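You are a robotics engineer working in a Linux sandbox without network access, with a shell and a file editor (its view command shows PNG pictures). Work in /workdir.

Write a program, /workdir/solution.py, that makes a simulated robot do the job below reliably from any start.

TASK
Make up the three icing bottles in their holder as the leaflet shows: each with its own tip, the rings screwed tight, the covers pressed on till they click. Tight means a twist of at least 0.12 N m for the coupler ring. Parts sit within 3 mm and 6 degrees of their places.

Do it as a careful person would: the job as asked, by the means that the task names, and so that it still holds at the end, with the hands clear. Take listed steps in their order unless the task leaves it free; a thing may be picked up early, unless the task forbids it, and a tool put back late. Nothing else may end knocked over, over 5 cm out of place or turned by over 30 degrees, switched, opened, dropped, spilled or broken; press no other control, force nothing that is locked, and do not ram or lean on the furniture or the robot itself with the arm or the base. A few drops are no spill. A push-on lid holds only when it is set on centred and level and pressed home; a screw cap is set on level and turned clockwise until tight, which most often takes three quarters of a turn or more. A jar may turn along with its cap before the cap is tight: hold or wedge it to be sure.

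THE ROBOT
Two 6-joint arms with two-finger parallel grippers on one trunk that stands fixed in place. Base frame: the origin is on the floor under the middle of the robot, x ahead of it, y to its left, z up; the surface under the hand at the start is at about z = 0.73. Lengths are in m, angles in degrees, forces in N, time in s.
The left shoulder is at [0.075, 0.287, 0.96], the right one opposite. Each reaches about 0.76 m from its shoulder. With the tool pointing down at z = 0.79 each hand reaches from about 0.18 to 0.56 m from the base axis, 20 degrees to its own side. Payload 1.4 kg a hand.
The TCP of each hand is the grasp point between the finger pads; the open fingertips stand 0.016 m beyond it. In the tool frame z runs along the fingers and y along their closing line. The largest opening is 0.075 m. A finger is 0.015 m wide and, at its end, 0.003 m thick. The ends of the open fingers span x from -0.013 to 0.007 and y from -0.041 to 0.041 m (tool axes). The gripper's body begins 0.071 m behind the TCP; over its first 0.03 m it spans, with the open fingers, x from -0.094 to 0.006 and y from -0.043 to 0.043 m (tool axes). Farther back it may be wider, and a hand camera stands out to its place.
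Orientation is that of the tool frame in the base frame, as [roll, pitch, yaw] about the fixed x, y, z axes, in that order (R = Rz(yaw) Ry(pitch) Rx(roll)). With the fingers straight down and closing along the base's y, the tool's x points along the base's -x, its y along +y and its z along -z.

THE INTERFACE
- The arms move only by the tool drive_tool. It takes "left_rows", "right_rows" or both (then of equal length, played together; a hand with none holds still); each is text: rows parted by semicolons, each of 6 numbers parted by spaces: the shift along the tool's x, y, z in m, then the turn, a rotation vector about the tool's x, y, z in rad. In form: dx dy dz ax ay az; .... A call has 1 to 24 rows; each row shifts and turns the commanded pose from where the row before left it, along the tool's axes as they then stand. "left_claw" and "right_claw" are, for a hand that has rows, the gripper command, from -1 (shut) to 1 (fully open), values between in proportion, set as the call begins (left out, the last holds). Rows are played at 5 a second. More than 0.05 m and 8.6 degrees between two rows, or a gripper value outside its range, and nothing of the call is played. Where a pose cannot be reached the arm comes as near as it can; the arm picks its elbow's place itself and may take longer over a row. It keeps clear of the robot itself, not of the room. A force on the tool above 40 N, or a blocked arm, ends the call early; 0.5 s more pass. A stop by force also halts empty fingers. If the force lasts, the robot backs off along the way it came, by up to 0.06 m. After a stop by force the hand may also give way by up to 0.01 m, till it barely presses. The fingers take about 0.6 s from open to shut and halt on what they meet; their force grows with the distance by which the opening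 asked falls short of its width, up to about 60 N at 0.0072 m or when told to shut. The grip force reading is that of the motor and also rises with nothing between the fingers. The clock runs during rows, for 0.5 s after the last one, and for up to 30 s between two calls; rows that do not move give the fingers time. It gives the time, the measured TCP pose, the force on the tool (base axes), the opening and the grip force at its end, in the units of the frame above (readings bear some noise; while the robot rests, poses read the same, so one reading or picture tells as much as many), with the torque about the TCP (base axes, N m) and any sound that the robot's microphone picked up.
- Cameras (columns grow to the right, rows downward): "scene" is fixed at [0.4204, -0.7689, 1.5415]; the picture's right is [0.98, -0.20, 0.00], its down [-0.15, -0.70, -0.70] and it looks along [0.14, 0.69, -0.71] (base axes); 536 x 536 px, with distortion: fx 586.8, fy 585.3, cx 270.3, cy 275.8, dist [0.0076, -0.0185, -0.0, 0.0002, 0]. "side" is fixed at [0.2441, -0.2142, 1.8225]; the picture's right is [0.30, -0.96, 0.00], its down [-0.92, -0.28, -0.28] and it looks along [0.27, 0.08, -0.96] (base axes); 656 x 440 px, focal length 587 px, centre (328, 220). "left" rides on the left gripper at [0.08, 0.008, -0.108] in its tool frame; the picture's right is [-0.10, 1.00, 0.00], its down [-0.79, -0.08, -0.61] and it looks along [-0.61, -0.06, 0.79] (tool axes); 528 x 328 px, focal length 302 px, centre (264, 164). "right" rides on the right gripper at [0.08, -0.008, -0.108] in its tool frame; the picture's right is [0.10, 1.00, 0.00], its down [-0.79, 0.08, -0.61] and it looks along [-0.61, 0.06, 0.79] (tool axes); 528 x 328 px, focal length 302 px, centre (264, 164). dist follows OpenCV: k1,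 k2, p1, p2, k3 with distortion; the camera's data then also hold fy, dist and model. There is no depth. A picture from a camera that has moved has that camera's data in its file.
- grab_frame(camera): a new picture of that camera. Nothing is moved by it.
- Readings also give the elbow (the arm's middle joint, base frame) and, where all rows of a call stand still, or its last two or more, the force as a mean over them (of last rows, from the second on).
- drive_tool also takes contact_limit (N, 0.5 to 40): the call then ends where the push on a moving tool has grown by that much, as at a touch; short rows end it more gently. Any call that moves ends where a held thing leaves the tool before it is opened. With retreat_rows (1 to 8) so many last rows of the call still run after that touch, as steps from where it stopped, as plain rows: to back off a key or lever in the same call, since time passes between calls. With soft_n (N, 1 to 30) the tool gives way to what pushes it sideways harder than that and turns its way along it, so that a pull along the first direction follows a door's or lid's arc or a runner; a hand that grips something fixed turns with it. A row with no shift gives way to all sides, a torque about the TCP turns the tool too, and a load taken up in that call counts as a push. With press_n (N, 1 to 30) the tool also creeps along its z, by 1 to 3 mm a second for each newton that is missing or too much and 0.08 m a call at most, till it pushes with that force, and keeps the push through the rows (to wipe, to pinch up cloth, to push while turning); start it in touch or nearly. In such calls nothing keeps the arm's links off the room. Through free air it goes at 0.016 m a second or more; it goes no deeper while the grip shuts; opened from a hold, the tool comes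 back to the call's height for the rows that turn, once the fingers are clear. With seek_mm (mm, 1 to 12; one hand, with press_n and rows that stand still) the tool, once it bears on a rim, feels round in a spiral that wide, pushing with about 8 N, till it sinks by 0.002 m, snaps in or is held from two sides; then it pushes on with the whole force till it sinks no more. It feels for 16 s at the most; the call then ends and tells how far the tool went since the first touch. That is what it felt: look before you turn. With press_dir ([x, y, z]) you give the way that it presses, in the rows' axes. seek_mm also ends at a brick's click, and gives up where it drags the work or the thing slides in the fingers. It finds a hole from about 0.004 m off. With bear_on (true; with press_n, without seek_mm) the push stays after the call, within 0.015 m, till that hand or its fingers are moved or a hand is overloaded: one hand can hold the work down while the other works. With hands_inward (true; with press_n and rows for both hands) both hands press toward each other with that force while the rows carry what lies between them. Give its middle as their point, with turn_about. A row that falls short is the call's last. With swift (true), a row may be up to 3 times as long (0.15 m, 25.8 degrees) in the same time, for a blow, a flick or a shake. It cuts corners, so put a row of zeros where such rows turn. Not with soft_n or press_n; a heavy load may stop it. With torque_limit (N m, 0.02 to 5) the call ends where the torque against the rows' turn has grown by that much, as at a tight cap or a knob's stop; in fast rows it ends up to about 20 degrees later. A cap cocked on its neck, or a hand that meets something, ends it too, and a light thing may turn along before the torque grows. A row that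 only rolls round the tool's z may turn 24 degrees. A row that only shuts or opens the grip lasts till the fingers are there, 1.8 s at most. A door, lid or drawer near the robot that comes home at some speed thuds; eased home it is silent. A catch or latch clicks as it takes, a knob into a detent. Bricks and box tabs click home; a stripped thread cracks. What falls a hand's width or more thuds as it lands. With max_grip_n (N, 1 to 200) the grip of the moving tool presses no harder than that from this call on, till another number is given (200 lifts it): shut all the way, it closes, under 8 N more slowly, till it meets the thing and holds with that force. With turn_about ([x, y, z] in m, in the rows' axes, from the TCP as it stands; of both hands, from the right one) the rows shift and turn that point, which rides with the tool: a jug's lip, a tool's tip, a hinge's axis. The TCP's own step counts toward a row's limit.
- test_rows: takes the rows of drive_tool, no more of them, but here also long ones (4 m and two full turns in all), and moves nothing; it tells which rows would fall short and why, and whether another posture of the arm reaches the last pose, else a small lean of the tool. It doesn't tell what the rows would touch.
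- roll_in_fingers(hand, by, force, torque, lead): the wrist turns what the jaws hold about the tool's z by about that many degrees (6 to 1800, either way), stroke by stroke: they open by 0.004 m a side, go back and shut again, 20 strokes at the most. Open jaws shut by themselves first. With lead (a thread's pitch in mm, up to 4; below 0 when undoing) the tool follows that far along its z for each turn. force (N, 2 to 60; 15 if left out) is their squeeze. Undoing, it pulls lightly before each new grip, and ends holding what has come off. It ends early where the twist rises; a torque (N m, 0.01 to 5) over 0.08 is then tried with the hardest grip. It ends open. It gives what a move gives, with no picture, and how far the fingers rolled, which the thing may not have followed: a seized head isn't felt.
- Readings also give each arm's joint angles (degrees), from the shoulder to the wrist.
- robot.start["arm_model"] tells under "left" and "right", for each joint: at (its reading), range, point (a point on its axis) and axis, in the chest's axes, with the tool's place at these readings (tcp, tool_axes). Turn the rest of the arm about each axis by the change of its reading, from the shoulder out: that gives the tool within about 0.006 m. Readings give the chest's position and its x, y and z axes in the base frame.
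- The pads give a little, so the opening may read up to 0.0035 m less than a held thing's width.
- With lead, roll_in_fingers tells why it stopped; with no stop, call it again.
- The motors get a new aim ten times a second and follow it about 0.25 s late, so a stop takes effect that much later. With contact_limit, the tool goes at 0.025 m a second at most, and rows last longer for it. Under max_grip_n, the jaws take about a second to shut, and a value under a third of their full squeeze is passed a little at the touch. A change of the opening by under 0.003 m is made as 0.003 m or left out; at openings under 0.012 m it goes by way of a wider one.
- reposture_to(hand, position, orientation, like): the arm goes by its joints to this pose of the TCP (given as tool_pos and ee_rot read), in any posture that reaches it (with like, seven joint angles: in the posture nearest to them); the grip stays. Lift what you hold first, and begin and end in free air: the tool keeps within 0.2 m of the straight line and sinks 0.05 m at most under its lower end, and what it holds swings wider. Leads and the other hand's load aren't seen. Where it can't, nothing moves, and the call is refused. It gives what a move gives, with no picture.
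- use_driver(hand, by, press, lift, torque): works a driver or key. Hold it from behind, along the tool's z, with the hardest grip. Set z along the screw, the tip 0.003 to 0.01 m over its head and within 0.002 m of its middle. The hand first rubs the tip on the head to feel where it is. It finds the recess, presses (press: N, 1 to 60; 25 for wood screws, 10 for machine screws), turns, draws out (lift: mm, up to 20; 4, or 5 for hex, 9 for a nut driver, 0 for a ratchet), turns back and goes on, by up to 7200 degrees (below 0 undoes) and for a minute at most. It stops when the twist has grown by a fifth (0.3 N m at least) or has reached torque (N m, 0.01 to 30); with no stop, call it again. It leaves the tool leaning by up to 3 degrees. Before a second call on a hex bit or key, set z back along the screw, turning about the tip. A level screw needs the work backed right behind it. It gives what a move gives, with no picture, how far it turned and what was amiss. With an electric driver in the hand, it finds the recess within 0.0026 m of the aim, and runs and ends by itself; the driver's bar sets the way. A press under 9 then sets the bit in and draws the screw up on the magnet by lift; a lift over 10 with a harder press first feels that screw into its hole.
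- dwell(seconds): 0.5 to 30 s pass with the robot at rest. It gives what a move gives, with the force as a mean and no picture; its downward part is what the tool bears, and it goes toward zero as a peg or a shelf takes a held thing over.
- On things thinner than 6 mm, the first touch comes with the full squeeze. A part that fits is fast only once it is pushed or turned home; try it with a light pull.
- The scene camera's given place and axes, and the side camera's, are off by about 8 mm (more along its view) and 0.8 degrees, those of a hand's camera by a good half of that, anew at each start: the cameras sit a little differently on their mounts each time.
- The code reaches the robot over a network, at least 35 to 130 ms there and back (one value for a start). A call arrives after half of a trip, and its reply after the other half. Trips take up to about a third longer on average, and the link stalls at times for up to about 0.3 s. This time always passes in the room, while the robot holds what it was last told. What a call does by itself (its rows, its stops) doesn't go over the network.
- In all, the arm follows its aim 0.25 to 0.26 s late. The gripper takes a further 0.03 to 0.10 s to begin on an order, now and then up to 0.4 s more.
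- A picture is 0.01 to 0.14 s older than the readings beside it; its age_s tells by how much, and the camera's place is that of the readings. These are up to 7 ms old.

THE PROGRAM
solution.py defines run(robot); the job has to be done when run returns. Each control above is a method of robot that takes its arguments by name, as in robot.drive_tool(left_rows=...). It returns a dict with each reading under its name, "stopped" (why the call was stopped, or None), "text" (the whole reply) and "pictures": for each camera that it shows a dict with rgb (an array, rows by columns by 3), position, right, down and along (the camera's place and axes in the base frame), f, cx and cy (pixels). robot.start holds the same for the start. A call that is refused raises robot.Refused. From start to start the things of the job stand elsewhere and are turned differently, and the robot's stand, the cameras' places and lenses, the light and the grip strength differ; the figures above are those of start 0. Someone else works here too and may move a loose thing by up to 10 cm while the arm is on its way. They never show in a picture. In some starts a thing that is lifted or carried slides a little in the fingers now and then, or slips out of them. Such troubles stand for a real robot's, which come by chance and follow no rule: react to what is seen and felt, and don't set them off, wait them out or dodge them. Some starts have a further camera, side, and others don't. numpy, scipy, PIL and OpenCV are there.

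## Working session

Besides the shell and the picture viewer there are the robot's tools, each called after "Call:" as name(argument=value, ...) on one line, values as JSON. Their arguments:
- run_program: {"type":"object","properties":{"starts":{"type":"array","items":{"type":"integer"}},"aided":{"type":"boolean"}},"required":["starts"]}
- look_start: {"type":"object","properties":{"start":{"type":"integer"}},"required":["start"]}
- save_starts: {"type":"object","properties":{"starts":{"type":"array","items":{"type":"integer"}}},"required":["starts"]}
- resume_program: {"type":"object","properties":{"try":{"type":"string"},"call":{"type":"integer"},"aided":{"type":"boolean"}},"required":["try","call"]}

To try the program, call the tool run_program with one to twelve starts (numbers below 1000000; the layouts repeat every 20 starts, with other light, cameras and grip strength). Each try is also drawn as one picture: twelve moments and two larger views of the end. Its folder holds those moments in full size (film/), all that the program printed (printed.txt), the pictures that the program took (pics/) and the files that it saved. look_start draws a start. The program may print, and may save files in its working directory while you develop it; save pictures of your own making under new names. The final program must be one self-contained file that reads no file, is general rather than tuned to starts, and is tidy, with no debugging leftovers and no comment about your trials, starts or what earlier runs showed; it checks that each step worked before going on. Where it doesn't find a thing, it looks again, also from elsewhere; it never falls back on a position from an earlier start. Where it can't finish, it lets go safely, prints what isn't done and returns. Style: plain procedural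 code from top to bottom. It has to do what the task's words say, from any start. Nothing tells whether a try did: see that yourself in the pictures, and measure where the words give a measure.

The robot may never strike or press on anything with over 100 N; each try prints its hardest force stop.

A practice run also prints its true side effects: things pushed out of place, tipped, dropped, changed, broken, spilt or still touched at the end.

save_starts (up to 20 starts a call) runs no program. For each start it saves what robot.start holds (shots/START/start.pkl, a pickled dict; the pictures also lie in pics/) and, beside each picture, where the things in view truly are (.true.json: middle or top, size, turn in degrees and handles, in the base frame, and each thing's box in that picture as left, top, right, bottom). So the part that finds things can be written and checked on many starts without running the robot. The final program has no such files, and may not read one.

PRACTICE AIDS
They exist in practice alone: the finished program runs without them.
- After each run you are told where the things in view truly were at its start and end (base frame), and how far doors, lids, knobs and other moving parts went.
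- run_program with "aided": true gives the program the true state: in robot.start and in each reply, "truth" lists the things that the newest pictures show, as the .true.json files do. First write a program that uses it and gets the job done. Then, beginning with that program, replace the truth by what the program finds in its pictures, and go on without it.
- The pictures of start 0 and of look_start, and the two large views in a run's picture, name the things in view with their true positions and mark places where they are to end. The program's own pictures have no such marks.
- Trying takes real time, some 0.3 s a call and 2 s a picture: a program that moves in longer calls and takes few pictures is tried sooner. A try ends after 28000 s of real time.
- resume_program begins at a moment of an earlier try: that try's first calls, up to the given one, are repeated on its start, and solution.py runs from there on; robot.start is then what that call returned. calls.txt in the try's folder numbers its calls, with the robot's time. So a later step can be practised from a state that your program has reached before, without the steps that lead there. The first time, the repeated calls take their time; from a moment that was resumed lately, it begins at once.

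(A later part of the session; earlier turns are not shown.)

```bash
cd /workdir && ls && wc -l src/*.py && cat mk.sh && cat src/a_model.py
```

```text
__pycache__
mk.sh
old
pics
runs
shots
solution.py
src
start0
w
  182 src/a_model.py
  357 src/b_filter.py
  151 src/c_move.py
  168 src/d_look.py
  165 src/d_plan.py
   49 src/dev.py
  354 src/e_work.py
   24 src/exp1.py
   81 src/exp2.py
   68 src/hooks.py
    9 src/run1.py
   17 src/run2.py
    7 src/run3.py
   31 src/run4.py
   14 src/run5.py
   19 src/run6.py
   17 src/run7.py
 1713 total
#!/bin/bash
# mk.sh final | dev [checkpoint [steps]]
cd /workdir/src; F="a_model.py b_filter.py c_move.py d_look.py d_plan.py e_work.py"
if [ "$1" = final ]; then cat $F > ../solution.py; else cat $F dev.py hooks.py > ../solution.py; echo "RESUME = '${2:+/workdir/runs/$2}'; STEPS = ${3:-0}" >> ../solution.py; fi
python3 -m py_compile ../solution.py && python3 -m pyflakes ../solution.py 2>/dev/null | head
"""Make up three icing bottles in their holder.

The hand cameras match outlines of the known parts to the edges in their pictures. One filter
holds where every part is and how far each arm truly lies from its readings.
"""
import itertools
import re

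import cv2
import numpy as np
from scipy.spatial.transform import Rotation

HANDS = ("left", "right")
UP = np.array([0.0, 0.0, 1.0])
TABLE = 0.73

# The leaflet: each bottle's tip, and the bottle's pocket counted leftward from the middle one.
LEAFLET = {"yellow": ("black", -1), "green": ("silver", 0), "pink": ("gold", 1)}

# ---------------------------------------------------------------- shapes (mm)

# Turned parts: (height, half flat side, radius, is a visible line), from the foot up the outside.
PROFILES = {
    "bottle": [(0, 13.5, 0, 0), (0, 13.5, 8.3, 0), (71.7, 13.5, 8.3, 1), (79.8, 13.5, 8.3, 0),
               (86.8, 0, 17, 0), (86.9, 0, 14.3, 0), (99, 0, 14.3, 0), (99, 0, 10, 0),
               (108.5, 0, 9, 0), (110.5, 0, 7.8, 0), (110.5, 0, 5.7, 1), (100, 0, 5.7, 0)],
    "tip": [(0, 0, 0, 0), (0, 0, 14.2, 0), (1.5, 0, 14.1, 0), (1.6, 0, 12.4, 0), (10, 0, 11.7, 0),
            (41.7, 0, 4, 0), (41.7, 0, 3.2, 1), (40, 0, 3.2, 0)],
    "ring": [(0, 0, 15.5, 0), (0, 0, 18.7, 0), (13.2, 0, 18.8, 0), (16.2, 0, 17.1, 0),
             (16.2, 0, 12.8, 1), (13, 0, 12.8, 0)],
    "cover": [(0, 0, 0, 0), (0, 0, 10.1, 0), (16.3, 0, 9.9, 0), (19.8, 0, 7.8, 0), (19.8, 0, 0, 0)],
}
HOLDER = (42, 128, 45)  # half depth, half length, height
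POCKET_PITCH, POCKET_HALF, POCKET_FLOOR = 82, 23.3, 9
DOT_RADIUS, DOT_HEIGHT = 10, 23.2
BOARD = (118.8, 368.5, 8)
# A finger's outline in the tool frame: (x, distance out from its pad, z).
FINGER = np.array([(-39, 0, -24.6), (-6.9, 0, 14.4), (5, 0, 16), (5.9, 2.7, 16),
                   (6, 7.6, -11.5), (6.3, 20.5, -42.9)])
RADII = {"holder": 42, "bottle": 22, "tip": 13, "ring": 19, "cover": 10}
# Balls that hold each kind: (height of the centre, radius).
BALLS = {"holder": (23, 137), "bottle": (55, 63), "tip": (20, 26), "ring": (8, 21),
         "cover": (10, 16), "hand": (-60, 130), "board": (0, 0)}


# ---------------------------------------------------------------- poses

def pose(position=(0, 0, 0), turn=(0, 0, 0)):
    """The 4x4 pose of a position and a rotation vector or matrix."""
    out = np.eye(4)
    out[:3, :3] = turn if np.ndim(turn) == 2 else cv2.Rodrigues(np.array(turn, float))[0]
    out[:3, 3] = position
    return out


def inverse(a):
    return pose(-a[:3, 3] @ a[:3, :3], a[:3, :3].T)


def carry(a, points):
    return np.asarray(points) @ a[:3, :3].T + a[:3, 3]


def nudged(a, twist):
    """Pose a, shifted and turned about its own origin along the base axes."""
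    return pose(a[:3, 3] + twist[:3], pose(turn=twist[3:])[:3, :3] @ a[:3, :3])


def gap(a, b):
    """The twist that nudges pose a to pose b."""
    turn = Rotation.from_matrix(b[:3, :3] @ a[:3, :3].T).as_rotvec()
    return np.r_[b[:3, 3] - a[:3, 3], turn]


def raised(a, height):
    return pose(UP * height) @ a


def spun(degrees):
    return pose(turn=UP * np.radians(degrees))


def tool_at(position, yaw, tilt):
    """A tool that heads along yaw, its fingers tilted forward from straight down (degrees)."""
    down = pose(turn=(0, np.pi - np.radians(tilt), 0))
    return pose(position) @ spun(yaw) @ down


def heading(a):
    return np.degrees(np.arctan2(-a[0, 1], a[1, 1]))


def lean(a):
    return np.degrees(np.arccos(np.clip(a[2, 2], -1, 1)))


def norm(a):
    return np.linalg.norm(a, axis=-1)


# ---------------------------------------------------------------- outlines and solids

def turned_mesh(kind, sides=48):
    angle = (np.arange(sides) + 0.5) * 2 * np.pi / sides
    circle = np.c_[np.cos(angle), np.sin(angle)]
    return np.array([np.c_[flat * np.sign(circle) + radius * circle, np.full(sides, z)]
                     for z, flat, radius, _ in PROFILES[kind]])


MESHES = {kind: turned_mesh(kind) for kind in PROFILES}


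def rectangle(y, half_x, half_y, z):
    return np.array([(sx * half_x, y + sy * half_y, z)
                     for sx, sy in ((-1, -1), (1, -1), (1, 1), (-1, 1))], float)


def outline(thing, eye):
    """Both ends of the lines that a thing may show to an eye, in its own frame (mm)."""
    kind = thing["kind"]
    if kind in PROFILES:
        here = MESHES[kind]
        beside = np.roll(here, -1, 1)
        normal = np.cross(beside[1:] - here[:-1], here[1:] - beside[:-1])
        middle = (here[1:] + here[:-1] + beside[1:] + beside[:-1]) / 4
        facing = (normal * (eye - middle)).sum(2) > 0
        marked = np.array([row[3] for row in PROFILES[kind][1:-1]], bool)[:, None]
        along = facing != np.roll(facing, 1, 1)
        around = (facing[1:] != facing[:-1]) | (marked & facing[1:])
        return (np.r_[here[:-1][along], here[1:-1][around]],
                np.r_[here[1:][along], beside[1:-1][around]])
    if kind == "hand":
        fingers = [(FINGER + (0, thing["width"] * 500, 0)) * (1, side, 1) for side in (-1, 1)]
        return np.vstack([f[:-1] for f in fingers]), np.vstack([f[1:] for f in fingers])
    if kind == "board":
        start = rectangle(0, *BOARD)
        end = np.roll(start, -1, 0)
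        middle = (start + end)[:, :2] / 2
        near = (middle * (eye[:2] - middle)).sum(1) > 0
        drop = np.outer(near, UP * BOARD[2])
        return start - drop, end - drop
    loops = [rectangle(0, *HOLDER[:2], 0), rectangle(0, *HOLDER)]
    angle = np.arange(24) * np.pi / 12
    for y in (-POCKET_PITCH, 0, POCKET_PITCH):
        loops.append(rectangle(y, POCKET_HALF, POCKET_HALF, HOLDER[2]))
        loops.append(np.c_[np.full(24, -HOLDER[0] - 0.3), y + DOT_RADIUS * np.cos(angle),
                           DOT_HEIGHT + DOT_RADIUS * np.sin(angle)])
    return (np.vstack(loops + loops[:1]),
            np.vstack([np.roll(loop, -1, 0) for loop in loops] + loops[1:2]))


def least(*values):
    return np.min(np.broadcast_arrays(*values), axis=0)


def depth_inside(thing, points):
    """About how deep points of a thing's own frame lie in it; negative outside (mm)."""
    kind = thing["kind"]
    x, y, z = np.abs(points[..., 0]), np.abs(points[..., 1]), points[..., 2]
    if kind == "hand":
        x, out = points[..., 0], y - thing["width"] * 500
        thick = np.interp(z, (-60, -43, -11.5, 16), (27, 22, 8, 3))
        finger = least(out, thick - out, 6.5 - x, 16.5 - z, z + 75, (x + 20 - 0.85 * z) * 0.76,
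                       x + 90)
        rack = least(8 - x, x + 94, np.maximum(45, thing["width"] * 500 + 27) - y, -52 - z, z + 101)
        wrist = least(40 - np.hypot(x + 45, y), -100 - z, z + 250)
        stalk = least(7 - np.hypot(y, z + 108), x, 80 - x)
        camera = 24 - np.sqrt((x - 86) ** 2 + y ** 2 + (z + 116) ** 2)
        return np.max([finger, rack, wrist, stalk, camera], axis=0)
    if kind == "board":
        return least(BOARD[0] - x, BOARD[1] - y, BOARD[2] - z)
    if kind == "holder":
        pocket = np.maximum(x, np.minimum(y, np.abs(y - POCKET_PITCH))) - POCKET_HALF
        return least(HOLDER[0] - x, HOLDER[1] - y, z, HOLDER[2] - z,
                     np.maximum(pocket, POCKET_FLOOR - z))
    rows = np.array(PROFILES[kind], float)
    side = rows[1:np.argmax(rows[:, 0]) + 1]
    heights = side[:, 0] + np.arange(len(side)) * 1e-3
    flat, radius = np.interp(z, heights, side[:, 1]), np.interp(z, heights, side[:, 2])
    wall = radius - np.hypot(np.maximum(x - flat, 0), np.maximum(y - flat, 0))
    hole = np.hypot(x, y) - rows[-1, 2] if kind == "ring" else np.inf
    return least(wall, z, heights[-1] - z, hole)
```

```bash
cd /workdir && cat src/b_filter.py src/c_move.py
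```

```text
# ---------------------------------------------------------------- the arms

JOINTS = [0, 1, 3, 4, 5, 6]  # the third entry of the readings is no joint


def arm_chain(hand, angles):
    """The tool pose at these joint angles, and its twist for a radian of each joint."""
    moved, points, axes = hand["chest"], [], []
    for point, axis, change in zip(hand["points"], hand["axes"], np.radians(angles - hand["zero"])):
        points.append(carry(moved, point))
        axes.append(moved[:3, :3] @ axis)
        turn = pose(turn=axis * change)
        turn[:3, 3] = point - turn[:3, :3] @ point
        moved = moved @ turn
    tool = moved @ hand["tool"]
    return tool, np.r_[np.cross(axes, tool[:3, 3] - np.array(points)).T, np.array(axes).T]


def solve_arm(hand, goal, angles=None, bend=25):
    """Joint angles that put the tool at the goal with the elbow bent at least so far, or None."""
    angles = hand["zero"] if angles is None else angles
    low, high = hand["limits"].T.copy()
    low[2] = bend
    for _ in range(20):
        tool, jacobian = arm_chain(hand, angles)
        miss = gap(tool, goal)
        if norm(miss[:3]) < 3e-4 and norm(miss[3:]) < 2e-3:
            return angles
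        step = np.linalg.solve(jacobian.T @ jacobian + 1e-5 * np.eye(6), jacobian.T @ miss)
        step *= min(1, 0.4 / np.abs(step).max())
        angles = np.clip(angles + np.degrees(step), low, high)
    return None


def error_terms(hand, angles):
    """How the unknowns of an arm twist its tool: joint zeros, wrist, stand and passing play."""
    tool, jacobian = arm_chain(hand, angles)
    return np.hstack([jacobian, np.kron(np.eye(2), tool[:3, :3]), np.eye(6), np.eye(6)])


# ---------------------------------------------------------------- the filter

def spread(shift, turn):
    """Variances of a pose from its spread in mm and in degrees, each one value or three."""
    return np.r_[np.ones(3) * shift / 1000, np.ones(3) * np.radians(turn)] ** 2


PLAY = spread(0.9, 0.25)
ARM_DOUBT = np.r_[np.radians([0.6, 0.7, 0.7, 1.3, 1.3, 1.3]) ** 2,
                  spread(3, (1.2, 1.2, 2.5)), spread(4, 0.5), PLAY]


def add_frame(world, variances, **frame):
    """Enter a hand, camera or thing, with its unknowns, in the filter."""
    size = len(world["doubt"])
    frame["slots"] = np.arange(size, size + len(variances))
    world["doubt"] = np.pad(world["doubt"], (0, len(variances)))
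    world["doubt"][frame["slots"], frame["slots"]] = variances
    world["frames"].append(frame)
    return frame


def attach(world, thing, parent, link, variances):
    """Say anew where a thing is on its parent (None for the base), and how surely."""
    thing.update(parent=parent, link=link, known=True)
    slots = thing["slots"]
    world["doubt"][slots] = world["doubt"][:, slots] = 0
    world["doubt"][slots, slots] = variances


def loosen(world, thing, variances):
    world["doubt"][thing["slots"], thing["slots"]] += variances


def where(frame):
    """The best guess of a frame's true pose."""
    if frame["kind"] == "hand":
        return nudged(frame["read"], frame["terms"] @ frame["errors"])
    return frame["link"] if frame["parent"] is None else where(frame["parent"]) @ frame["link"]


def sensitivity(world, frame):
    """The twist of a frame about the base origin for a unit of each unknown."""
    out = np.zeros((6, len(world["doubt"])))
    while frame is not None:
        at = where(frame)
        is_hand = frame["kind"] == "hand"
        own = frame["terms"] if is_hand else np.kron(np.eye(2), at[:3, :3])
        out[:, frame["slots"]] = np.r_[own[:3] + np.cross(at[:3, 3], own[3:].T).T, own[3:]]
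        frame = None if is_hand else frame["parent"]
    return out


def correct(world, change):
    for frame in world["frames"]:
        step = change[frame["slots"]]
        if frame["kind"] == "hand":
            frame["errors"] = frame["errors"] + step
        else:
            frame["link"] = frame["link"] @ pose(step[:3], step[3:])


def snapshot(world):
    return [dict(frame) for frame in world["frames"]], world["doubt"].copy()


def restore(world, saved):
    for frame, old in zip(world["frames"], saved[0]):
        frame.update(old)
    world["doubt"] = saved[1].copy()


def known_things(world):
    return [frame for frame in world["frames"] if frame.get("known")]


def standing_things(world):
    return [thing for thing in known_things(world)
            if thing["parent"] is None or thing["parent"]["kind"] != "hand"]


# ---------------------------------------------------------------- pictures

CHANNELS = np.float32([[0.33, 0.33, 0.33], [1, -1, 0], [0.5, 0.5, -1]]).T


def camera_pose(picture):
    axes = np.array([picture["right"], picture["down"], picture["along"]]).T
    return pose(picture["position"], Rotation.from_matrix(axes).as_matrix())


def make_view(picture, camera):
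    smooth = cv2.GaussianBlur(picture["rgb"].astype(np.float32), (0, 0), 0.6)
    return {"camera": camera, "image": smooth, "focal": picture["f"],
            "centre": np.array([picture["cx"], picture["cy"]]) - 0.5}


def project(view, eye, points):
    local = carry(inverse(eye), points)
    return local[..., :2] / np.maximum(local[..., 2:], 1e-3) * view["focal"] + view["centre"]


def in_picture(view, pixels):
    size = view["image"].shape[1::-1]
    return ((pixels > 2) & (pixels < np.subtract(size, 3))).all(-1)


def covered_by(thing, at, eye, points, margin):
    """Which points a thing at this pose covers, seen from the eye, by more than a margin (mm)."""
    length = norm(eye[:3, 3] - points)
    ray = (eye[:3, 3] - points) / length[:, None]
    height, radius = np.array(BALLS[thing["kind"]]) / 1000
    offset = carry(at, UP * height) - points
    nearest = (offset * ray).sum(1)
    half = np.sqrt(np.maximum(radius ** 2 - norm(offset) ** 2 + nearest ** 2, 0))
    first, last = np.maximum(nearest - half, 0.001), np.minimum(nearest + half, length - 0.04)
    covered = first < last
    if covered.any():
        steps = np.linspace(0, 1, min(60, int(radius / 0.0012))) ** 1.5
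        along = first[covered, None] + (last - first)[covered, None] * steps
        inside = carry(inverse(at), points[covered, None] + along[..., None] * ray[covered, None])
        covered[covered.copy()] = depth_inside(thing, inside * 1000).max(1) > margin
    return covered


def hidden(world, eye, points, own=None):
    """Which points are covered, seen from the eye, by the known things or by a hand."""
    covered = np.zeros(len(points), bool)
    for thing in known_things(world) + [world[name] for name in HANDS]:
        if thing is not own or thing["kind"] != "hand":
            margin = 0.15 if thing is own else -0.8 if thing["kind"] == "hand" else 0
            rest = ~covered
            covered[rest] = covered_by(thing, where(thing), eye, points[rest], margin)
    return covered


def outline_points(view, eye, thing, at, spacing=2.5):
    """Points and directions along a thing's outline, about evenly spaced in the picture."""
    start, end = (carry(at, ends / 1000)
                  for ends in outline(thing, carry(inverse(at), eye[:3, 3]) * 1000))
    length = norm(project(view, eye, start) - project(view, eye, end))
    length = np.minimum(length, norm(end - start) * (400 if thing["kind"] == "board" else 5000))
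    total = np.r_[0, np.cumsum(length)]
    marks = np.arange(spacing / 2, total[-1], spacing)
    line = np.searchsorted(total, marks) - 1
    run = (end - start)[line]
    points = start[line] + run * ((marks - total[line]) / length[line])[:, None]
    return points, run / norm(run)[:, None]


def visible_outline(world, view, thing):
    """The part of a thing's outline that the picture should show, in the thing's own frame."""
    eye, at = where(view["camera"]), where(thing)
    points, runs = outline_points(view, eye, thing, at)
    keep = in_picture(view, project(view, eye, points)) & (carry(inverse(eye), points)[:, 2] > 0.04)
    keep[keep] = ~hidden(world, eye, points[keep], thing)
    return carry(inverse(at), points[keep]), runs[keep] @ at[:3, :3]


def pixels_and_normals(view, eye, points, runs):
    pixels = project(view, eye, points)
    along = project(view, eye, points + runs * 1e-4) - pixels
    along /= norm(along)[..., None] + 1e-12
    return pixels, along[..., ::-1] * (-1, 1)


def faintest_edge(thing):
    """The contrast at which an edge of this thing half counts: silver mirrors what is around it."""
    return 0.03 if thing["name"] == "silver tip" else 0.06


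def nearest_edges(view, pixels, normals, reach, faintest):
    """For each pixel, how far along its normal the likeliest edge lies, and how clear it is."""
    far = np.ceil(2.5 * reach) + 1
    steps = np.arange(-far, far + 0.1, 0.5)
    colours = 0
    for aside in (-1, 0, 1):
        spots = pixels + aside * normals[:, ::-1] * (1, -1)
        spots = (spots[:, None] + steps[:, None] * normals[:, None]).astype(np.float32)
        colours = colours + cv2.remap(view["image"], spots, None, cv2.INTER_LINEAR,
                                      borderMode=cv2.BORDER_REPLICATE) / 3
    slope = norm((colours[:, 2:] - colours[:, :-2]) @ CHANNELS)
    contrast = (slope / (colours[:, 1:-1].mean(2) + 25))[:, 1:-1] ** 2
    before, here, after = slope[:, :-2], slope[:, 1:-1], slope[:, 2:]
    clear = contrast / (contrast + faintest ** 2) * ((here >= after) & (here > before))
    offset = steps[2:-2] + 0.25 * np.clip(
        (before - after) / np.minimum(before - 2 * here + after, -1e-6), -1, 1)
    best = np.arange(len(pixels)), (clear * np.exp(-0.5 * (offset / reach) ** 2)).argmax(1)
    return offset[best], clear[best]


def outline_slack(eye, points, pixels):
    """How far, as a twist, an outline may mislead: blur makes a thing seem nearer or farther."""
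    middle = points.mean(0)
    about = np.eye(6)
    about[:3, 3:] = np.cross(np.eye(3), middle)
    size = norm(pixels - pixels.mean(0)).mean()
    ray = np.r_[middle - eye[:3, 3], 0, 0, 0] * (0.006 + 0.45 / size)
    turn = 0.15 + 20 / size
    return about @ np.diag(spread(0.15, turn)) @ about.T + np.outer(ray, ray)


def measure(world, view, thing, fit, first_reach):
    """Find the edges near a thing's outline, and how they depend on the filter's unknowns."""
    eye, at = where(view["camera"]), where(thing)
    points, runs = carry(at, fit["shown"][0]), fit["shown"][1] @ at[:3, :3].T
    points = points + fit["off"][:3] + np.cross(fit["off"][3:], points)
    pixels, normals = pixels_and_normals(view, eye, points, runs)
    local = carry(inverse(eye), points)
    pull = normals * view["focal"] / local[:, 2:]
    pull = np.c_[pull, -(pull * local[:, :2]).sum(1) / local[:, 2]] @ eye[:3, :3].T
    rows = np.c_[pull, np.cross(points, pull)]
    twist = sensitivity(world, thing) - sensitivity(world, view["camera"])
    slack = outline_slack(eye, points, pixels) * (thing["kind"] != "hand")
    unsure = np.sqrt(((rows @ (twist @ world["doubt"] @ twist.T + slack)) * rows).sum(1).mean())
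    reach = max(1, 0.7 * fit["reach"]) if "reach" in fit else np.clip(unsure, 1.5, first_reach)
    offset, clear = nearest_edges(view, pixels, normals, reach, faintest_edge(thing))
    fit.update(rows=rows, twist=twist, slack=slack, reach=reach, clear=clear,
               offset=offset + rows @ fit["off"], share=np.mean(clear * np.exp(-0.5 * offset ** 2)))


def match(world, view, things, reach=7, guess=0):
    """Update the filter so that these things' outlines lie on the picture's edges.

    Gives for each thing that is in sight the share of its outline that does, and its length.
    """
    prior, total = world["doubt"], np.zeros(len(world["doubt"])) + guess
    correct(world, total)
    fits = {thing["name"]: {"off": np.zeros(6)} for thing in things}
    for turn in range(7):
        seen = {}
        for thing in things:
            fit = fits[thing["name"]]
            if turn % 3 == 0:
                fit["shown"] = visible_outline(world, view, thing)
            if len(fit["shown"][0]) >= 8:
                measure(world, view, thing, fit, reach)
                seen[thing["name"]] = fit
        step = np.zeros_like(total)
        for _ in range(3):
            weight, push = np.zeros_like(prior), np.zeros_like(total)
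            for fit in seen.values():
                rows, twist, noise = fit["rows"], fit["twist"], fit["reach"]
                miss = (fit["offset"] - rows @ (twist @ step + fit["off"])) / noise
                weighted = rows.T * fit["clear"] / (1 + 2 * miss ** 2) ** 2 / (1.2 * noise) ** 2
                weighted = np.linalg.solve(np.eye(6) + weighted @ rows @ fit["slack"], weighted)
                fit["weighted"] = weighted
                weight += twist.T @ (weighted @ rows) @ twist
                push += twist.T @ (weighted @ fit["offset"])
            gain = np.linalg.solve(np.eye(len(prior)) + prior @ weight, prior)
            step = gain @ (push + weight @ total) - total
            for fit in seen.values():
                left = fit["offset"] - fit["rows"] @ (fit["twist"] @ step)
                fit["off"] = fit["slack"] @ (fit["weighted"] @ left)
        correct(world, step)
        total += step
    world["doubt"] = (gain + gain.T) / 2
    return {name: (fit["share"], len(fit["offset"])) for name, fit in seen.items()}


def overall(fits, things=None):
    """The share of all the outlines, or of these things' outlines, that lies on edges."""
    names = fits if things is None else [thing["name"] for thing in things]
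    chosen = [fits[name] for name in names if name in fits]
    return sum(share * size for share, size in chosen) / (sum(size for _, size in chosen) + 1e-9)


def edge_map(view, blur, faintest=0.06):
    """How strongly each pixel's edge runs, by doubled direction."""
    across, down = (cv2.Sobel(view["image"], cv2.CV_32F, *axis) / 8 @ CHANNELS
                    for axis in ((1, 0), (0, 1)))
    xx, yy, xy = (across ** 2).sum(2), (down ** 2).sum(2), (across * down).sum(2)
    scale = xx + yy + (0.8 * faintest * (view["image"].mean(2) + 25)) ** 2
    return cv2.GaussianBlur(np.dstack([xx - yy, 2 * xy]) / scale[..., None], (0, 0), blur)


def read_map(image, pixels):
    column = np.clip(np.rint(pixels[..., 0]), 0, image.shape[1] - 1).astype(int)
    row = np.clip(np.rint(pixels[..., 1]), 0, image.shape[0] - 1).astype(int)
    return image[row, column]


def edge_scores(view, edges, eye, points, runs, shifts):
    """How well an outline meets the edges for each of many shifts in space."""
    normals = pixels_and_normals(view, eye, points, runs)[1]
    doubled = np.c_[normals[:, 0] ** 2 - normals[:, 1] ** 2, 2 * normals.prod(1)]
    pixels = project(view, eye, points + shifts.reshape(len(shifts), -1, 3))
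    return ((read_map(edges, pixels) * doubled).sum(2) * in_picture(view, pixels)).mean(1)


def grid(*ranges):
    return np.array(list(itertools.product(*ranges)), float)


def rough_guess(world, view, things):
    """A change of the unknowns that brings these things, moving as one, near their edges."""
    eye = where(view["camera"])
    shown = [(where(thing), *visible_outline(world, view, thing)) for thing in things]
    points = np.vstack([carry(at, local) for at, local, _ in shown])
    runs = np.vstack([along @ at[:3, :3].T for at, _, along in shown])
    if len(points) < 8:
        return 0
    some = slice(None, None, len(points) // 250 + 1)
    points, runs = points[some], runs[some]
    twist = sensitivity(world, things[0]) - sensitivity(world, view["camera"])
    doubt = twist @ world["doubt"] @ twist.T + 1e-12 * np.eye(6)
    chance, middle, spreads = np.random.default_rng(0), np.zeros(6), doubt * 2
    for blur in (5, 4, 3, 2, 1.5):
        tried = chance.multivariate_normal(middle, spreads, 1000, check_valid="ignore")
        shifts = tried[:, None, :3] + np.cross(tried[:, None, 3:], points)
        edges = edge_map(view, blur, faintest_edge(things[0]))
        scores = edge_scores(view, edges, eye, points, runs, shifts)
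        best = tried[np.argsort(scores)[-25:]]
        middle, spreads = best.mean(0), np.cov(best.T) + 0.1 * spreads
    return world["doubt"] @ twist.T @ np.linalg.solve(doubt, middle)


# ---------------------------------------------------------------- readings and moves

class Trouble(Exception):
    """A step that could not be done."""


def new_world(robot):
    """The filter with both hands and their cameras, as the robot starts."""
    start = robot.start
    world = {"robot": robot, "frames": [], "doubt": np.zeros((0, 0)), "clicks": 0}
    for name in HANDS:
        model = start["arm_model"][name]
        axes = np.array(model["axis"], float)[JOINTS]
        limits = np.array(model["range"], float)[JOINTS] + (6, -6)
        tool = Rotation.from_matrix(np.transpose(model["tool_axes"])).as_matrix()
        hand = world[name] = add_frame(
            world, ARM_DOUBT, kind="hand", name=name, errors=np.zeros(24), held=None, slipped=False,
            chest=pose(start["chest position"], np.transpose(start["chest axes"])),
            points=np.array(model["point"])[JOINTS], axes=axes / norm(axes)[:, None],
            zero=np.array(model["at"])[JOINTS], limits=limits, tool=pose(model["tcp"], tool),
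            read=read_pose(start, name), aim=read_pose(start, name))
        hand["mount"] = inverse(hand["read"]) @ camera_pose(start["pictures"][name])
        hand["camera"] = add_frame(world, spread((3, 3, 5), 0.35), kind="camera", name=name,
                                   parent=hand, link=hand["mount"], grey=None)
    names = ["holder", "board"] + [f"{kind} {number}" for kind in ("ring", "cover") for number in "123"]
    for colour, (finish, _) in LEAFLET.items():
        names += [colour + " bottle", finish + " tip"]
    for name in names:
        kind = next(word for word in name.split() if word in BALLS)
        world[name] = add_frame(world, np.zeros(6), kind=kind, name=name, known=False, parent=None,
                                link=pose((0.5, 0, TABLE)))
    take_readings(world, start)
    return world


def read_pose(reply, name):
    turn = Rotation.from_euler("xyz", reply[name + "_ee_rot"], degrees=True)
    return pose(reply[name + "_tool_pos"], turn.as_matrix())


def take_readings(world, reply):
    """Note a reply's readings; the play that was seen in an arm fades as it moves on."""
    for name in HANDS:
        hand, read = world[name], read_pose(reply, name)
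        moved = gap(hand["read"], read)
        keep = np.exp(-norm(moved[:3]) / 0.1 - norm(moved[3:]) / 0.5)
        play = hand["slots"][-6:]
        world["doubt"][play] *= keep
        world["doubt"][:, play] *= keep
        world["doubt"][play, play] += (1 - keep ** 2) * PLAY
        angles = np.array(reply[name + "_joint angles"])[JOINTS]
        hand.update(read=read, angles=angles, terms=error_terms(hand, angles),
                    errors=hand["errors"] * np.r_[np.ones(18), np.full(6, keep)],
                    width=reply[name + "_width"], torque=reply[name + "_moment"][2])
    world["clicks"] += len(re.findall("heard:.*(?:snap|click)", reply.get("text", "")))


def snap(world, hand):
    """A new picture from a hand's camera."""
    picture = world["robot"].grab_frame(camera=hand["name"])["pictures"][hand["name"]]
    hand["read"] = camera_pose(picture) @ inverse(hand["mount"])
    return make_view(picture, hand["camera"])


def between(a, b, step=0.03, turn=6):
    """Poses from just after a up to b, no more than a step (m) and a turn (degrees) apart."""
    twist = gap(a, b)
    count = int(max(norm(twist[:3]) / step, np.degrees(norm(twist[3:])) / turn)) + 1
    return [nudged(a, twist * (k + 1) / count) for k in range(count)]


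def play(world, hand, aims, **options):
    """Lead a hand's command through these poses; gives the last reply."""
    name = hand["name"]
    for first in range(0, len(aims), 24):
        rows = []
        for aim in aims[first:first + 24]:
            twist = gap(hand["aim"], aim).reshape(2, 3) @ hand["aim"][:3, :3]
            rows.append(" ".join(f"{value:.6f}" for value in twist.ravel()))
            hand["aim"] = aim
        reply = world["robot"].drive_tool(**{name + "_rows": "; ".join(rows)}, **options)
        take_readings(world, reply)
        reply["short"] = bool(reply["stopped"]) or "out of reach" in reply["text"]
        if reply["short"]:
            hand["aim"] = hand["read"] if reply["stopped"] else aim_for(hand, where(hand))
        if hand["held"] and ("left the tool" in reply["text"] or hand["width"] < hand["grip"] - 0.006):
            hand["slipped"] = True
            raise Trouble("the " + hand["held"]["name"] + " slipped out")
        if reply["short"]:
            take_readings(world, world["robot"].dwell(seconds=0.5))
            break
    return reply


STIFFNESS = np.array([80, 80, 80, 10, 10, 10])  # N m for a radian of each joint
BOTTLE_WEIGHT = 2


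def aim_for(hand, goal, push=0):
    """The command at which the soft arm truly holds the tool at the goal, pushing down (N)."""
    angles = solve_arm(hand, goal, hand["angles"])
    angles = hand["angles"] if angles is None else angles
    tool, jacobian = arm_chain(hand, angles)
    weight = BOTTLE_WEIGHT if hand["held"] and hand["held"]["kind"] == "bottle" else 0
    bent = arm_chain(hand, angles + np.degrees(jacobian[2] * (weight - push) / STIFFNESS))[0]
    return nudged(nudged(goal, -error_terms(hand, angles) @ hand["errors"]), gap(tool, bent))


def move(world, hand, goals, step=0.03, turn=6, push=0, **options):
    """Go in straight lines through these true poses, and come to rest."""
    aims = [hand["aim"]]
    for goal in goals:
        aim = aim_for(hand, goal, push)
        if norm(gap(aims[-1], aim)) > 1e-4:
            aims += between(aims[-1], aim, step, turn)
    return play(world, hand, aims[1:] + aims[-1:] * 3, **options)


def settle(world, hand, goal, level, height):
    """Make up for the joints' friction till the tool truly stands at the goal."""
    for tries in range(16):
        miss = gap(where(hand), goal)
        worst = max(norm(miss[:2]) / level, abs(miss[2]) / height, np.degrees(norm(miss[3:])) / 0.8)
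        if worst < max(1, tries / 8):
            return
        play(world, hand, between(hand["aim"], nudged(hand["aim"], 0.7 * miss), 0.005))
    raise Trouble("the " + hand["name"] + " hand does not get to its place")


def bearing(hand):
    """How far the command lies below where the tool would float (m)."""
    return aim_for(hand, where(hand))[2, 3] - hand["aim"][2, 3]


def lower(world, hand, goal, limit=0.016):
    """Go straight down in short steps till at the goal or held up."""
    for _ in range(60):
        miss = gap(where(hand), goal)
        if miss[2] > -0.0005 or bearing(hand) > limit:
            break
        nudge = 0.6 * miss
        nudge[2] = -0.003
        play(world, hand, between(hand["aim"], nudged(hand["aim"], nudge), 0.002))


def set_jaws(world, hand, opening, force=200):
    """Open or shut the jaws to this opening (m), squeezing with this force (N) at the most."""
    claw = float(np.clip(opening / 0.0375 - 1, -1, 1))
    return play(world, hand, [hand["aim"]], max_grip_n=force, **{hand["name"] + "_claw": claw})
```

```bash
cd /workdir && cat src/d_look.py src/d_plan.py
```

```text
# ---------------------------------------------------------------- finding things

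# Colours against the board's, in logarithms: brightness, red over green, and both over blue.
COLOURS = {"pink bottle": (0, 0.52, 0.15), "green bottle": (-0.1, -0.23, 0.63),
           "yellow bottle": (0.05, 0.19, 1.04), "black tip": (-1.5, 0, -0.03),
           "silver tip": (-0.05, 0.08, 0.12), "gold tip": (-0.4, 0.24, 0.85),
           "ring": (0.3, 0.05, 0.07), "cover": (-0.25, -0.5, -0.64)}
# Where each kind shows its colour: lowest and highest point, and radius (mm).
FACES = {"bottle": (20, 60, 22), "tip": (8, 26, 9), "ring": (6, 14, 18), "cover": (6, 16, 10)}
# How bright the hole in a thing's top looks at the most.
HOLES = {"silver tip": -0.5, "ring": 0.2}
# How each kind is sought: the side of a tile and the step in it (m), the blur (px), and its yaws.
SWEEPS = {"board": (0.24, 0.008, 2, range(-30, 31, 2)), "holder": (0.12, 0.008, 3, range(-50, 51, 10)),
          "bottle": (0.06, 0.003, 2, range(-45, 45, 15)), "tip": (0.04, 0.0016, 1, [0]),
          "ring": (0.04, 0.002, 1.2, [0]), "cover": (0.04, 0.002, 1.2, [0])}


def surface(world, points):
    """The height of the board, or of the table beside it, under these points."""
    board = world["board"]
    local = np.abs(carry(inverse(where(board)), points)[..., :2]) * 1000
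    return TABLE + BOARD[2] / 1000 * ((local < BOARD[:2]).all(-1) | (not board["known"]))


def note_grey(world, view):
    """Keep the colour that the board has to this camera."""
    eye = where(view["camera"])
    points = carry(where(world["board"]), grid(range(-100, 101, 20), range(-350, 351, 20), [8]) / 1000)
    pixels = project(view, eye, points)
    pixels = pixels[in_picture(view, pixels) & ~hidden(world, eye, points)]
    if world["board"]["known"] and len(pixels) > 20:
        view["camera"]["grey"] = np.median(read_map(view["image"], pixels), 0)


def colour_scores(view, thing, at, shifts):
    """How well the picture has a thing's colours where it would be, for each of many shifts."""
    kind = thing["kind"]
    if kind not in FACES:
        return np.ones(len(shifts))
    eye, name = where(view["camera"]), thing["name"] if thing["name"] in COLOURS else kind
    low, high, radius = FACES[kind]
    height, angle = grid(np.linspace(low, high, 3), (-0.4, 0, 0.4)).T
    angle = angle + np.arctan2(*carry(inverse(at), eye[:3, 3])[1::-1])
    face = np.c_[radius * np.cos(angle), radius * np.sin(angle), height]
    points = carry(at, np.r_[face, [UP * PROFILES[kind][-2][0]]] / 1000)
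    seen = read_map(view["image"], project(view, eye, points + shifts[:, None]))
    colours = np.log((seen + 4) / (view["camera"]["grey"] + 4)) @ CHANNELS
    miss = norm((colours[:, :-1] - COLOURS[name]) / (0.5, 0.15, 0.25))
    return np.exp(-0.5 * miss ** 2).mean(1) * (colours[:, -1, 0] < HOLES.get(name, np.inf))


def likely_places(world, view, thing, reach):
    """Poses within reach of a thing's last place at which the picture may show it, best first."""
    tile, step, blur, yaws = SWEEPS[thing["kind"]]
    eye, edges = where(view["camera"]), edge_map(view, blur, faintest_edge(thing))
    steps, count = np.arange(-tile / 2, tile / 2, step), np.ceil(reach / tile - 0.5)
    shifts, tiles = grid(steps, steps, [0]), np.arange(-count, count + 1) * tile
    places = []
    for x, y in grid(tiles, tiles) + where(thing)[:2, 3]:
        spots = shifts + (x, y, TABLE)
        if not 0.25 < x < 0.75 or not in_picture(view, project(view, eye, spots)).any():
            continue
        if thing["kind"] != "board":
            shifts[:, 2] = surface(world, spots) - TABLE
        colour = colour_scores(view, thing, pose((x, y, TABLE)), shifts)
        for yaw in yaws if colour.max() > 0.4 else ():
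            at = pose((x, y, TABLE)) @ spun(yaw)
            points, runs = outline_points(view, eye, thing, at, 1.5 * blur + 1)
            keep = ~covered_by(thing, at, eye, points, 0.15)
            scores = edge_scores(view, edges, eye, points[keep], runs[keep], shifts) * colour
            places.append((scores.max(), pose(shifts[scores.argmax()]) @ at))
    return [at for _, at in sorted(places, key=lambda place: -place[0])]


def room_for(world, thing, at):
    """How far a thing that stood at this pose would stay from the others (m)."""
    gaps = [-depth_inside(other, carry(inverse(where(other)) @ at, UP * 0.008) * 1000)
            for other in standing_things(world)
            if other["parent"] is None and other is not thing and other["kind"] != "board"]
    return (min(gaps, default=1000) - RADII[thing["kind"]]) / 1000


def find(world, view, thing, reach, beat=0):
    """Seek a standing thing in a picture; it is entered if it fits well, and better than beat."""
    eye, first = where(view["camera"]), snapshot(world)
    middle = UP * BALLS[thing["kind"]][0] / 1000
    thing["known"] = False
    places = (at for at in likely_places(world, view, thing, reach)
              if thing["kind"] == "board" or room_for(world, thing, at) > -0.004
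              and not hidden(world, eye, carry(at, [middle])).any())
    best, found, chosen = max(0.5, beat), {}, first
    for at in list(itertools.islice(places, 4)):
        _, _, blur, yaws = SWEEPS[thing["kind"]]
        attach(world, thing, None, at, spread((40, 40, 0.1), (0.05, 0.05, 10 * (len(yaws) > 1))))
        fits = match(world, view, [thing], 2.5 * blur)
        share, size = fits.get(thing["name"], (0, 0))
        share *= min(1, 1.6 * colour_scores(view, thing, where(thing), np.zeros((1, 3)))[0])
        if thing["kind"] != "board":
            share -= 0.12 * (at[2, 3] == TABLE)
            share *= size > 0.5 * len(outline_points(view, eye, thing, at)[0])
        if share > best:
            best, found, chosen = share, fits, snapshot(world)
        restore(world, first)
    restore(world, chosen)
    return found


# ---------------------------------------------------------------- looking

def calibrate_camera(world, hand):
    """Find how a camera sits on its mount from the fingers in its picture."""
    view = snap(world, hand)
    camera = hand["camera"]
    eye = where(camera)
    points, runs = outline_points(view, eye, hand, where(hand), 5)
    shifts = grid(range(-12, 13), range(-12, 13), range(-16, 17, 2)) / 1000
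    scores = edge_scores(view, edge_map(view, 1.5), eye, points, runs, -shifts @ eye[:3, :3].T)
    camera["link"] = camera["link"] @ pose(shifts[scores.argmax()])
    return overall(match(world, view, [hand]))


def loosen_grip(world, thing, shift, turn):
    """Allow that a held thing has slid (mm) and swung (degrees) between the pads."""
    back = thing["link"][:3, :3].T
    mapping = np.block([[back, back @ np.cross(np.eye(3), -thing["link"][:3, 3])], [0 * back, back]])
    variances = spread((shift, 0.1 * shift, shift), (0.3 * turn, turn, 0.3 * turn))
    world["doubt"][np.ix_(thing["slots"], thing["slots"])] += mapping @ np.diag(variances) @ mapping.T


def refit(world, view, things, fits, first):
    """Fit these things anew from a rough guess; go back to the first fit unless that is better."""
    again = match(world, view, things, 3, rough_guess(world, view, things))
    if overall(again) > max(0.45, overall(fits, things) + 0.06):
        fits.update(again)
    else:
        restore(world, first)


def look(world, hand):
    """Take a picture and fit all that is known to it, following what has slid or been moved.

    Gives the picture, and how well each thing in sight fits it.
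    """
    view = snap(world, hand)
    held = [world[name]["held"] for name in HANDS if world[name]["held"]]
    for thing in held:
        loosen_grip(world, thing, 0.4, 0.7)
    before = snapshot(world)
    fits = match(world, view, known_things(world))
    if fits and overall(fits, standing_things(world)) < 0.65:
        first = snapshot(world)
        restore(world, before)
        play = hand["slots"][-6:]
        world["doubt"][play, play] += 16 * PLAY
        refit(world, view, standing_things(world), fits, first)
    for thing in held:
        if fits.get(thing["name"], (1,))[0] < 0.65:
            first = snapshot(world)
            loosen_grip(world, thing, 4, 8)
            refit(world, view, [thing], fits, first)
    note_grey(world, view)
    for thing in standing_things(world):
        share, size = fits.get(thing["name"], (1, 0))
        if share < 0.45 and size > 15 and thing["parent"] is None and thing["kind"] != "board":
            fits.update(find(world, view, thing, 0.13, share + 0.15))
    return view, fits


# ---------------------------------------------------------------- keeping clear

def hand_points(width):
    """Points all over a hand at this opening, in the tool frame (m)."""
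    z, share, side, outer = grid(np.linspace(16, -60, 12), (0, 0.3, 0.6, 1), (-1, 1), (0, 1)).T
    thick = np.interp(z, (-60, -43, -11.5, 16), (27, 22, 8, 3))
    fingers = np.c_[6 + share * (0.85 * z - 26), side * (width * 500 + outer * thick), z]
    half = max(45, width * 500 + 27)
    rack = grid(np.linspace(-94, 8, 8), np.linspace(-half, half, 9), (-52, -100))
    camera = grid((20, 45, 68, 86, 104), (-18, 0, 18), (-134, -116, -98))
    wrist = grid((-85, -45, -5), (-40, 0, 40), (-130, -170, -210))
    return np.vstack([fingers, rack, camera, wrist]) / 1000


def other_hand(world, hand):
    return world["left" if hand["name"] == "right" else "right"]


def clearance(world, hand, points, skip=()):
    """How far these points of a hand stay from the table, the things and the other hand (m)."""
    other = other_hand(world, hand)
    gaps = [points[:, 2].min() - TABLE,
            -depth_inside(other, carry(inverse(where(other)), points) * 1000).max() / 1000 - 0.04]
    for thing in standing_things(world):
        if thing["name"] not in skip:
            local = carry(inverse(where(thing)), points) * 1000
            gaps.append(-depth_inside(thing, local).max() / 1000)
    return min(gaps)


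def route(world, hand, goal):
    """Poses that lead a hand and its load to the goal, as low as is safe, or None."""
    start, points = where(hand), hand_points(hand["width"])
    if hand["held"]:
        load = MESHES[hand["held"]["kind"]][:, ::4].reshape(-1, 3) / 1000
        points = np.r_[points, carry(hand["held"]["link"], load)]
    ends = [clearance(world, hand, carry(at, points)) for at in (start, goal)]
    low = min(start[2, 3], goal[2, 3])
    for back, lift in grid((0, 0.06, 0.12), np.arange(0, 0.26, 0.015)):
        way = [raised(at, max(0, low + lift - at[2, 3])) for at in (start, goal)] + [goal]
        if back:
            way[:1] = [start @ pose((0, 0, -0.03))] + [pose((-back, 0, 0)) @ at for at in way[:2]]
        angles = hand["angles"]
        for at in itertools.chain(*(between(a, b, 0.012) for a, b in zip([start] + way, way))):
            need = min([0.012] + [end - 0.001 + 0.3 * norm(gap(at, stop)[:2])
                                  for end, stop in zip(ends, (start, goal))])
            if clearance(world, hand, carry(at, points)) < need:
                break
            angles = solve_arm(hand, at, angles, min(41, hand["angles"][2] - 3))
            if angles is None:
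                break
        else:
            return way
    return None


def travel(world, hand, goal):
    way = route(world, hand, goal)
    if way is not None:
        move(world, hand, way)
    if way is None or norm(gap(where(hand), goal)[:3]) > 0.03:
        raise Trouble("no free way for the " + hand["name"] + " hand")


def side(hand):
    return 1 if hand["name"] == "left" else -1


def park(world, *hands):
    for hand in hands or [world[name] for name in HANDS]:
        goal = tool_at((0.33, 0.33 * side(hand), 0.95), -15 * side(hand), 20)
        if norm(gap(where(hand), goal)) > 0.1:
            travel(world, hand, goal)


def watch(world, hand, point):
    """Bring a free hand's camera to where it sees a point from another side than its fellow."""
    theirs = point - where(other_hand(world, hand)["camera"])[:3, 3]
    around = point + grid((-0.02, 0, 0.02), (-0.02, 0, 0.02), (-0.015, 0.015))
    choices = []
    for yaw, tilt, distance in grid(range(-100, 101, 15), (20, 35, 50), (0.16, 0.2, 0.25)):
        at = tool_at(point, yaw, tilt) @ pose((0.02, 0, -distance))
        if (at[1, 3] - point[1]) * side(hand) < 0.02:
            continue
        if clearance(world, hand, carry(at, hand_points(hand["width"]))) > 0.015:
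            eye = at @ hand["camera"]["link"]
            ours = point - eye[:3, 3]
            across = abs(np.cross(ours, theirs)[2]) / norm(ours) / norm(theirs[:2])
            near = around + 0.04 * -ours / norm(ours)
            choices.append((across * np.mean(~hidden(world, eye, near)) / (0.1 + distance), at))
    for _, at in sorted(choices, key=lambda choice: -choice[0]):
        way = solve_arm(hand, at, bend=45) is not None and route(world, hand, at)
        if way:
            move(world, hand, way)
            return


# ---------------------------------------------------------------- searching

# Tool poses from which the left hand looks over the table, mirrored for the right hand:
# position, yaw and tilt.
LOOKOUTS = [((0.34, 0.1, 0.97), -10, 22), ((0.36, 0.28, 0.94), 0, 20), ((0.4, 0.16, 0.94), 0, 20),
            ((0.46, 0.06, 0.99), -20, 20), ((0.46, 0.3, 0.97), -15, 20), ((0.28, 0.1, 0.94), 0, 0),
            ((0.3, 0.32, 0.94), 15, 0), ((0.52, 0.22, 0.97), -60, 25)]


def lookout(hand, number):
    (x, y, z), yaw, tilt = LOOKOUTS[number]
    return tool_at((x, y * side(hand), z), yaw * side(hand), tilt)


def look_for_missing(world, hand, reach):
    """Take a picture, and seek in it the things whose places are not known."""
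    view = look(world, hand)[0]
    holder, board = world["holder"], world["board"]
    if not holder["known"] and find(world, view, holder, reach):
        board["link"] = board["link"] if board["known"] else where(holder)
    if holder["known"] and not board["known"] and find(world, view, board, 0.12):
        note_grey(world, view)
    for thing in world["frames"]:
        if thing["kind"] in FACES and not thing["known"] and hand["camera"]["grey"] is not None:
            find(world, view, thing, reach)


def missing(world):
    return [frame["name"] for frame in world["frames"] if not frame.get("known", True)]


def survey(world):
    """Let each hand find its camera's mount, and then look over the table till all is found."""
    for name in HANDS:
        hand = world[name]
        y = 0.3 * side(hand)
        move(world, hand, [tool_at((0.27, y, 0.97), 0, 0), tool_at((0.25, y, 0.87), 0, -10)])
        for opening in (0.03, 0.075):
            set_jaws(world, hand, opening)
            if calibrate_camera(world, hand) < 0.4:
                raise Trouble("the " + name + " camera does not show its fingers")
        move(world, hand, [tool_at((0.3, y, 0.97), 0, 10)])
    for numbers in ((0, 1, 2), (3, 4), (5, 6, 7)):
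        for name in HANDS:
            for number in numbers:
                travel(world, world[name], lookout(world[name], number))
                look_for_missing(world, world[name], 0.45)
            park(world, world[name])
        if not missing(world):
            return
    raise Trouble("not found: " + ", ".join(missing(world)))


def search(world, thing):
    """Look for a lost thing from one lookout after another, the nearest first."""
    spots = [(world[name], lookout(world[name], number))
             for name in HANDS for number in range(len(LOOKOUTS))]
    spots.sort(key=lambda spot: norm((carry(spot[1], (0.05, 0, 0.2)) - where(thing)[:3, 3])[:2]))
    for tries, (hand, at) in enumerate(spots):
        if thing["known"]:
            return
        park(world, other_hand(world, hand))
        travel(world, hand, at)
        look_for_missing(world, hand, 0.15 + 0.05 * tries)
    if not thing["known"]:
        raise Trouble("the " + thing["name"] + " is not to be found")
```

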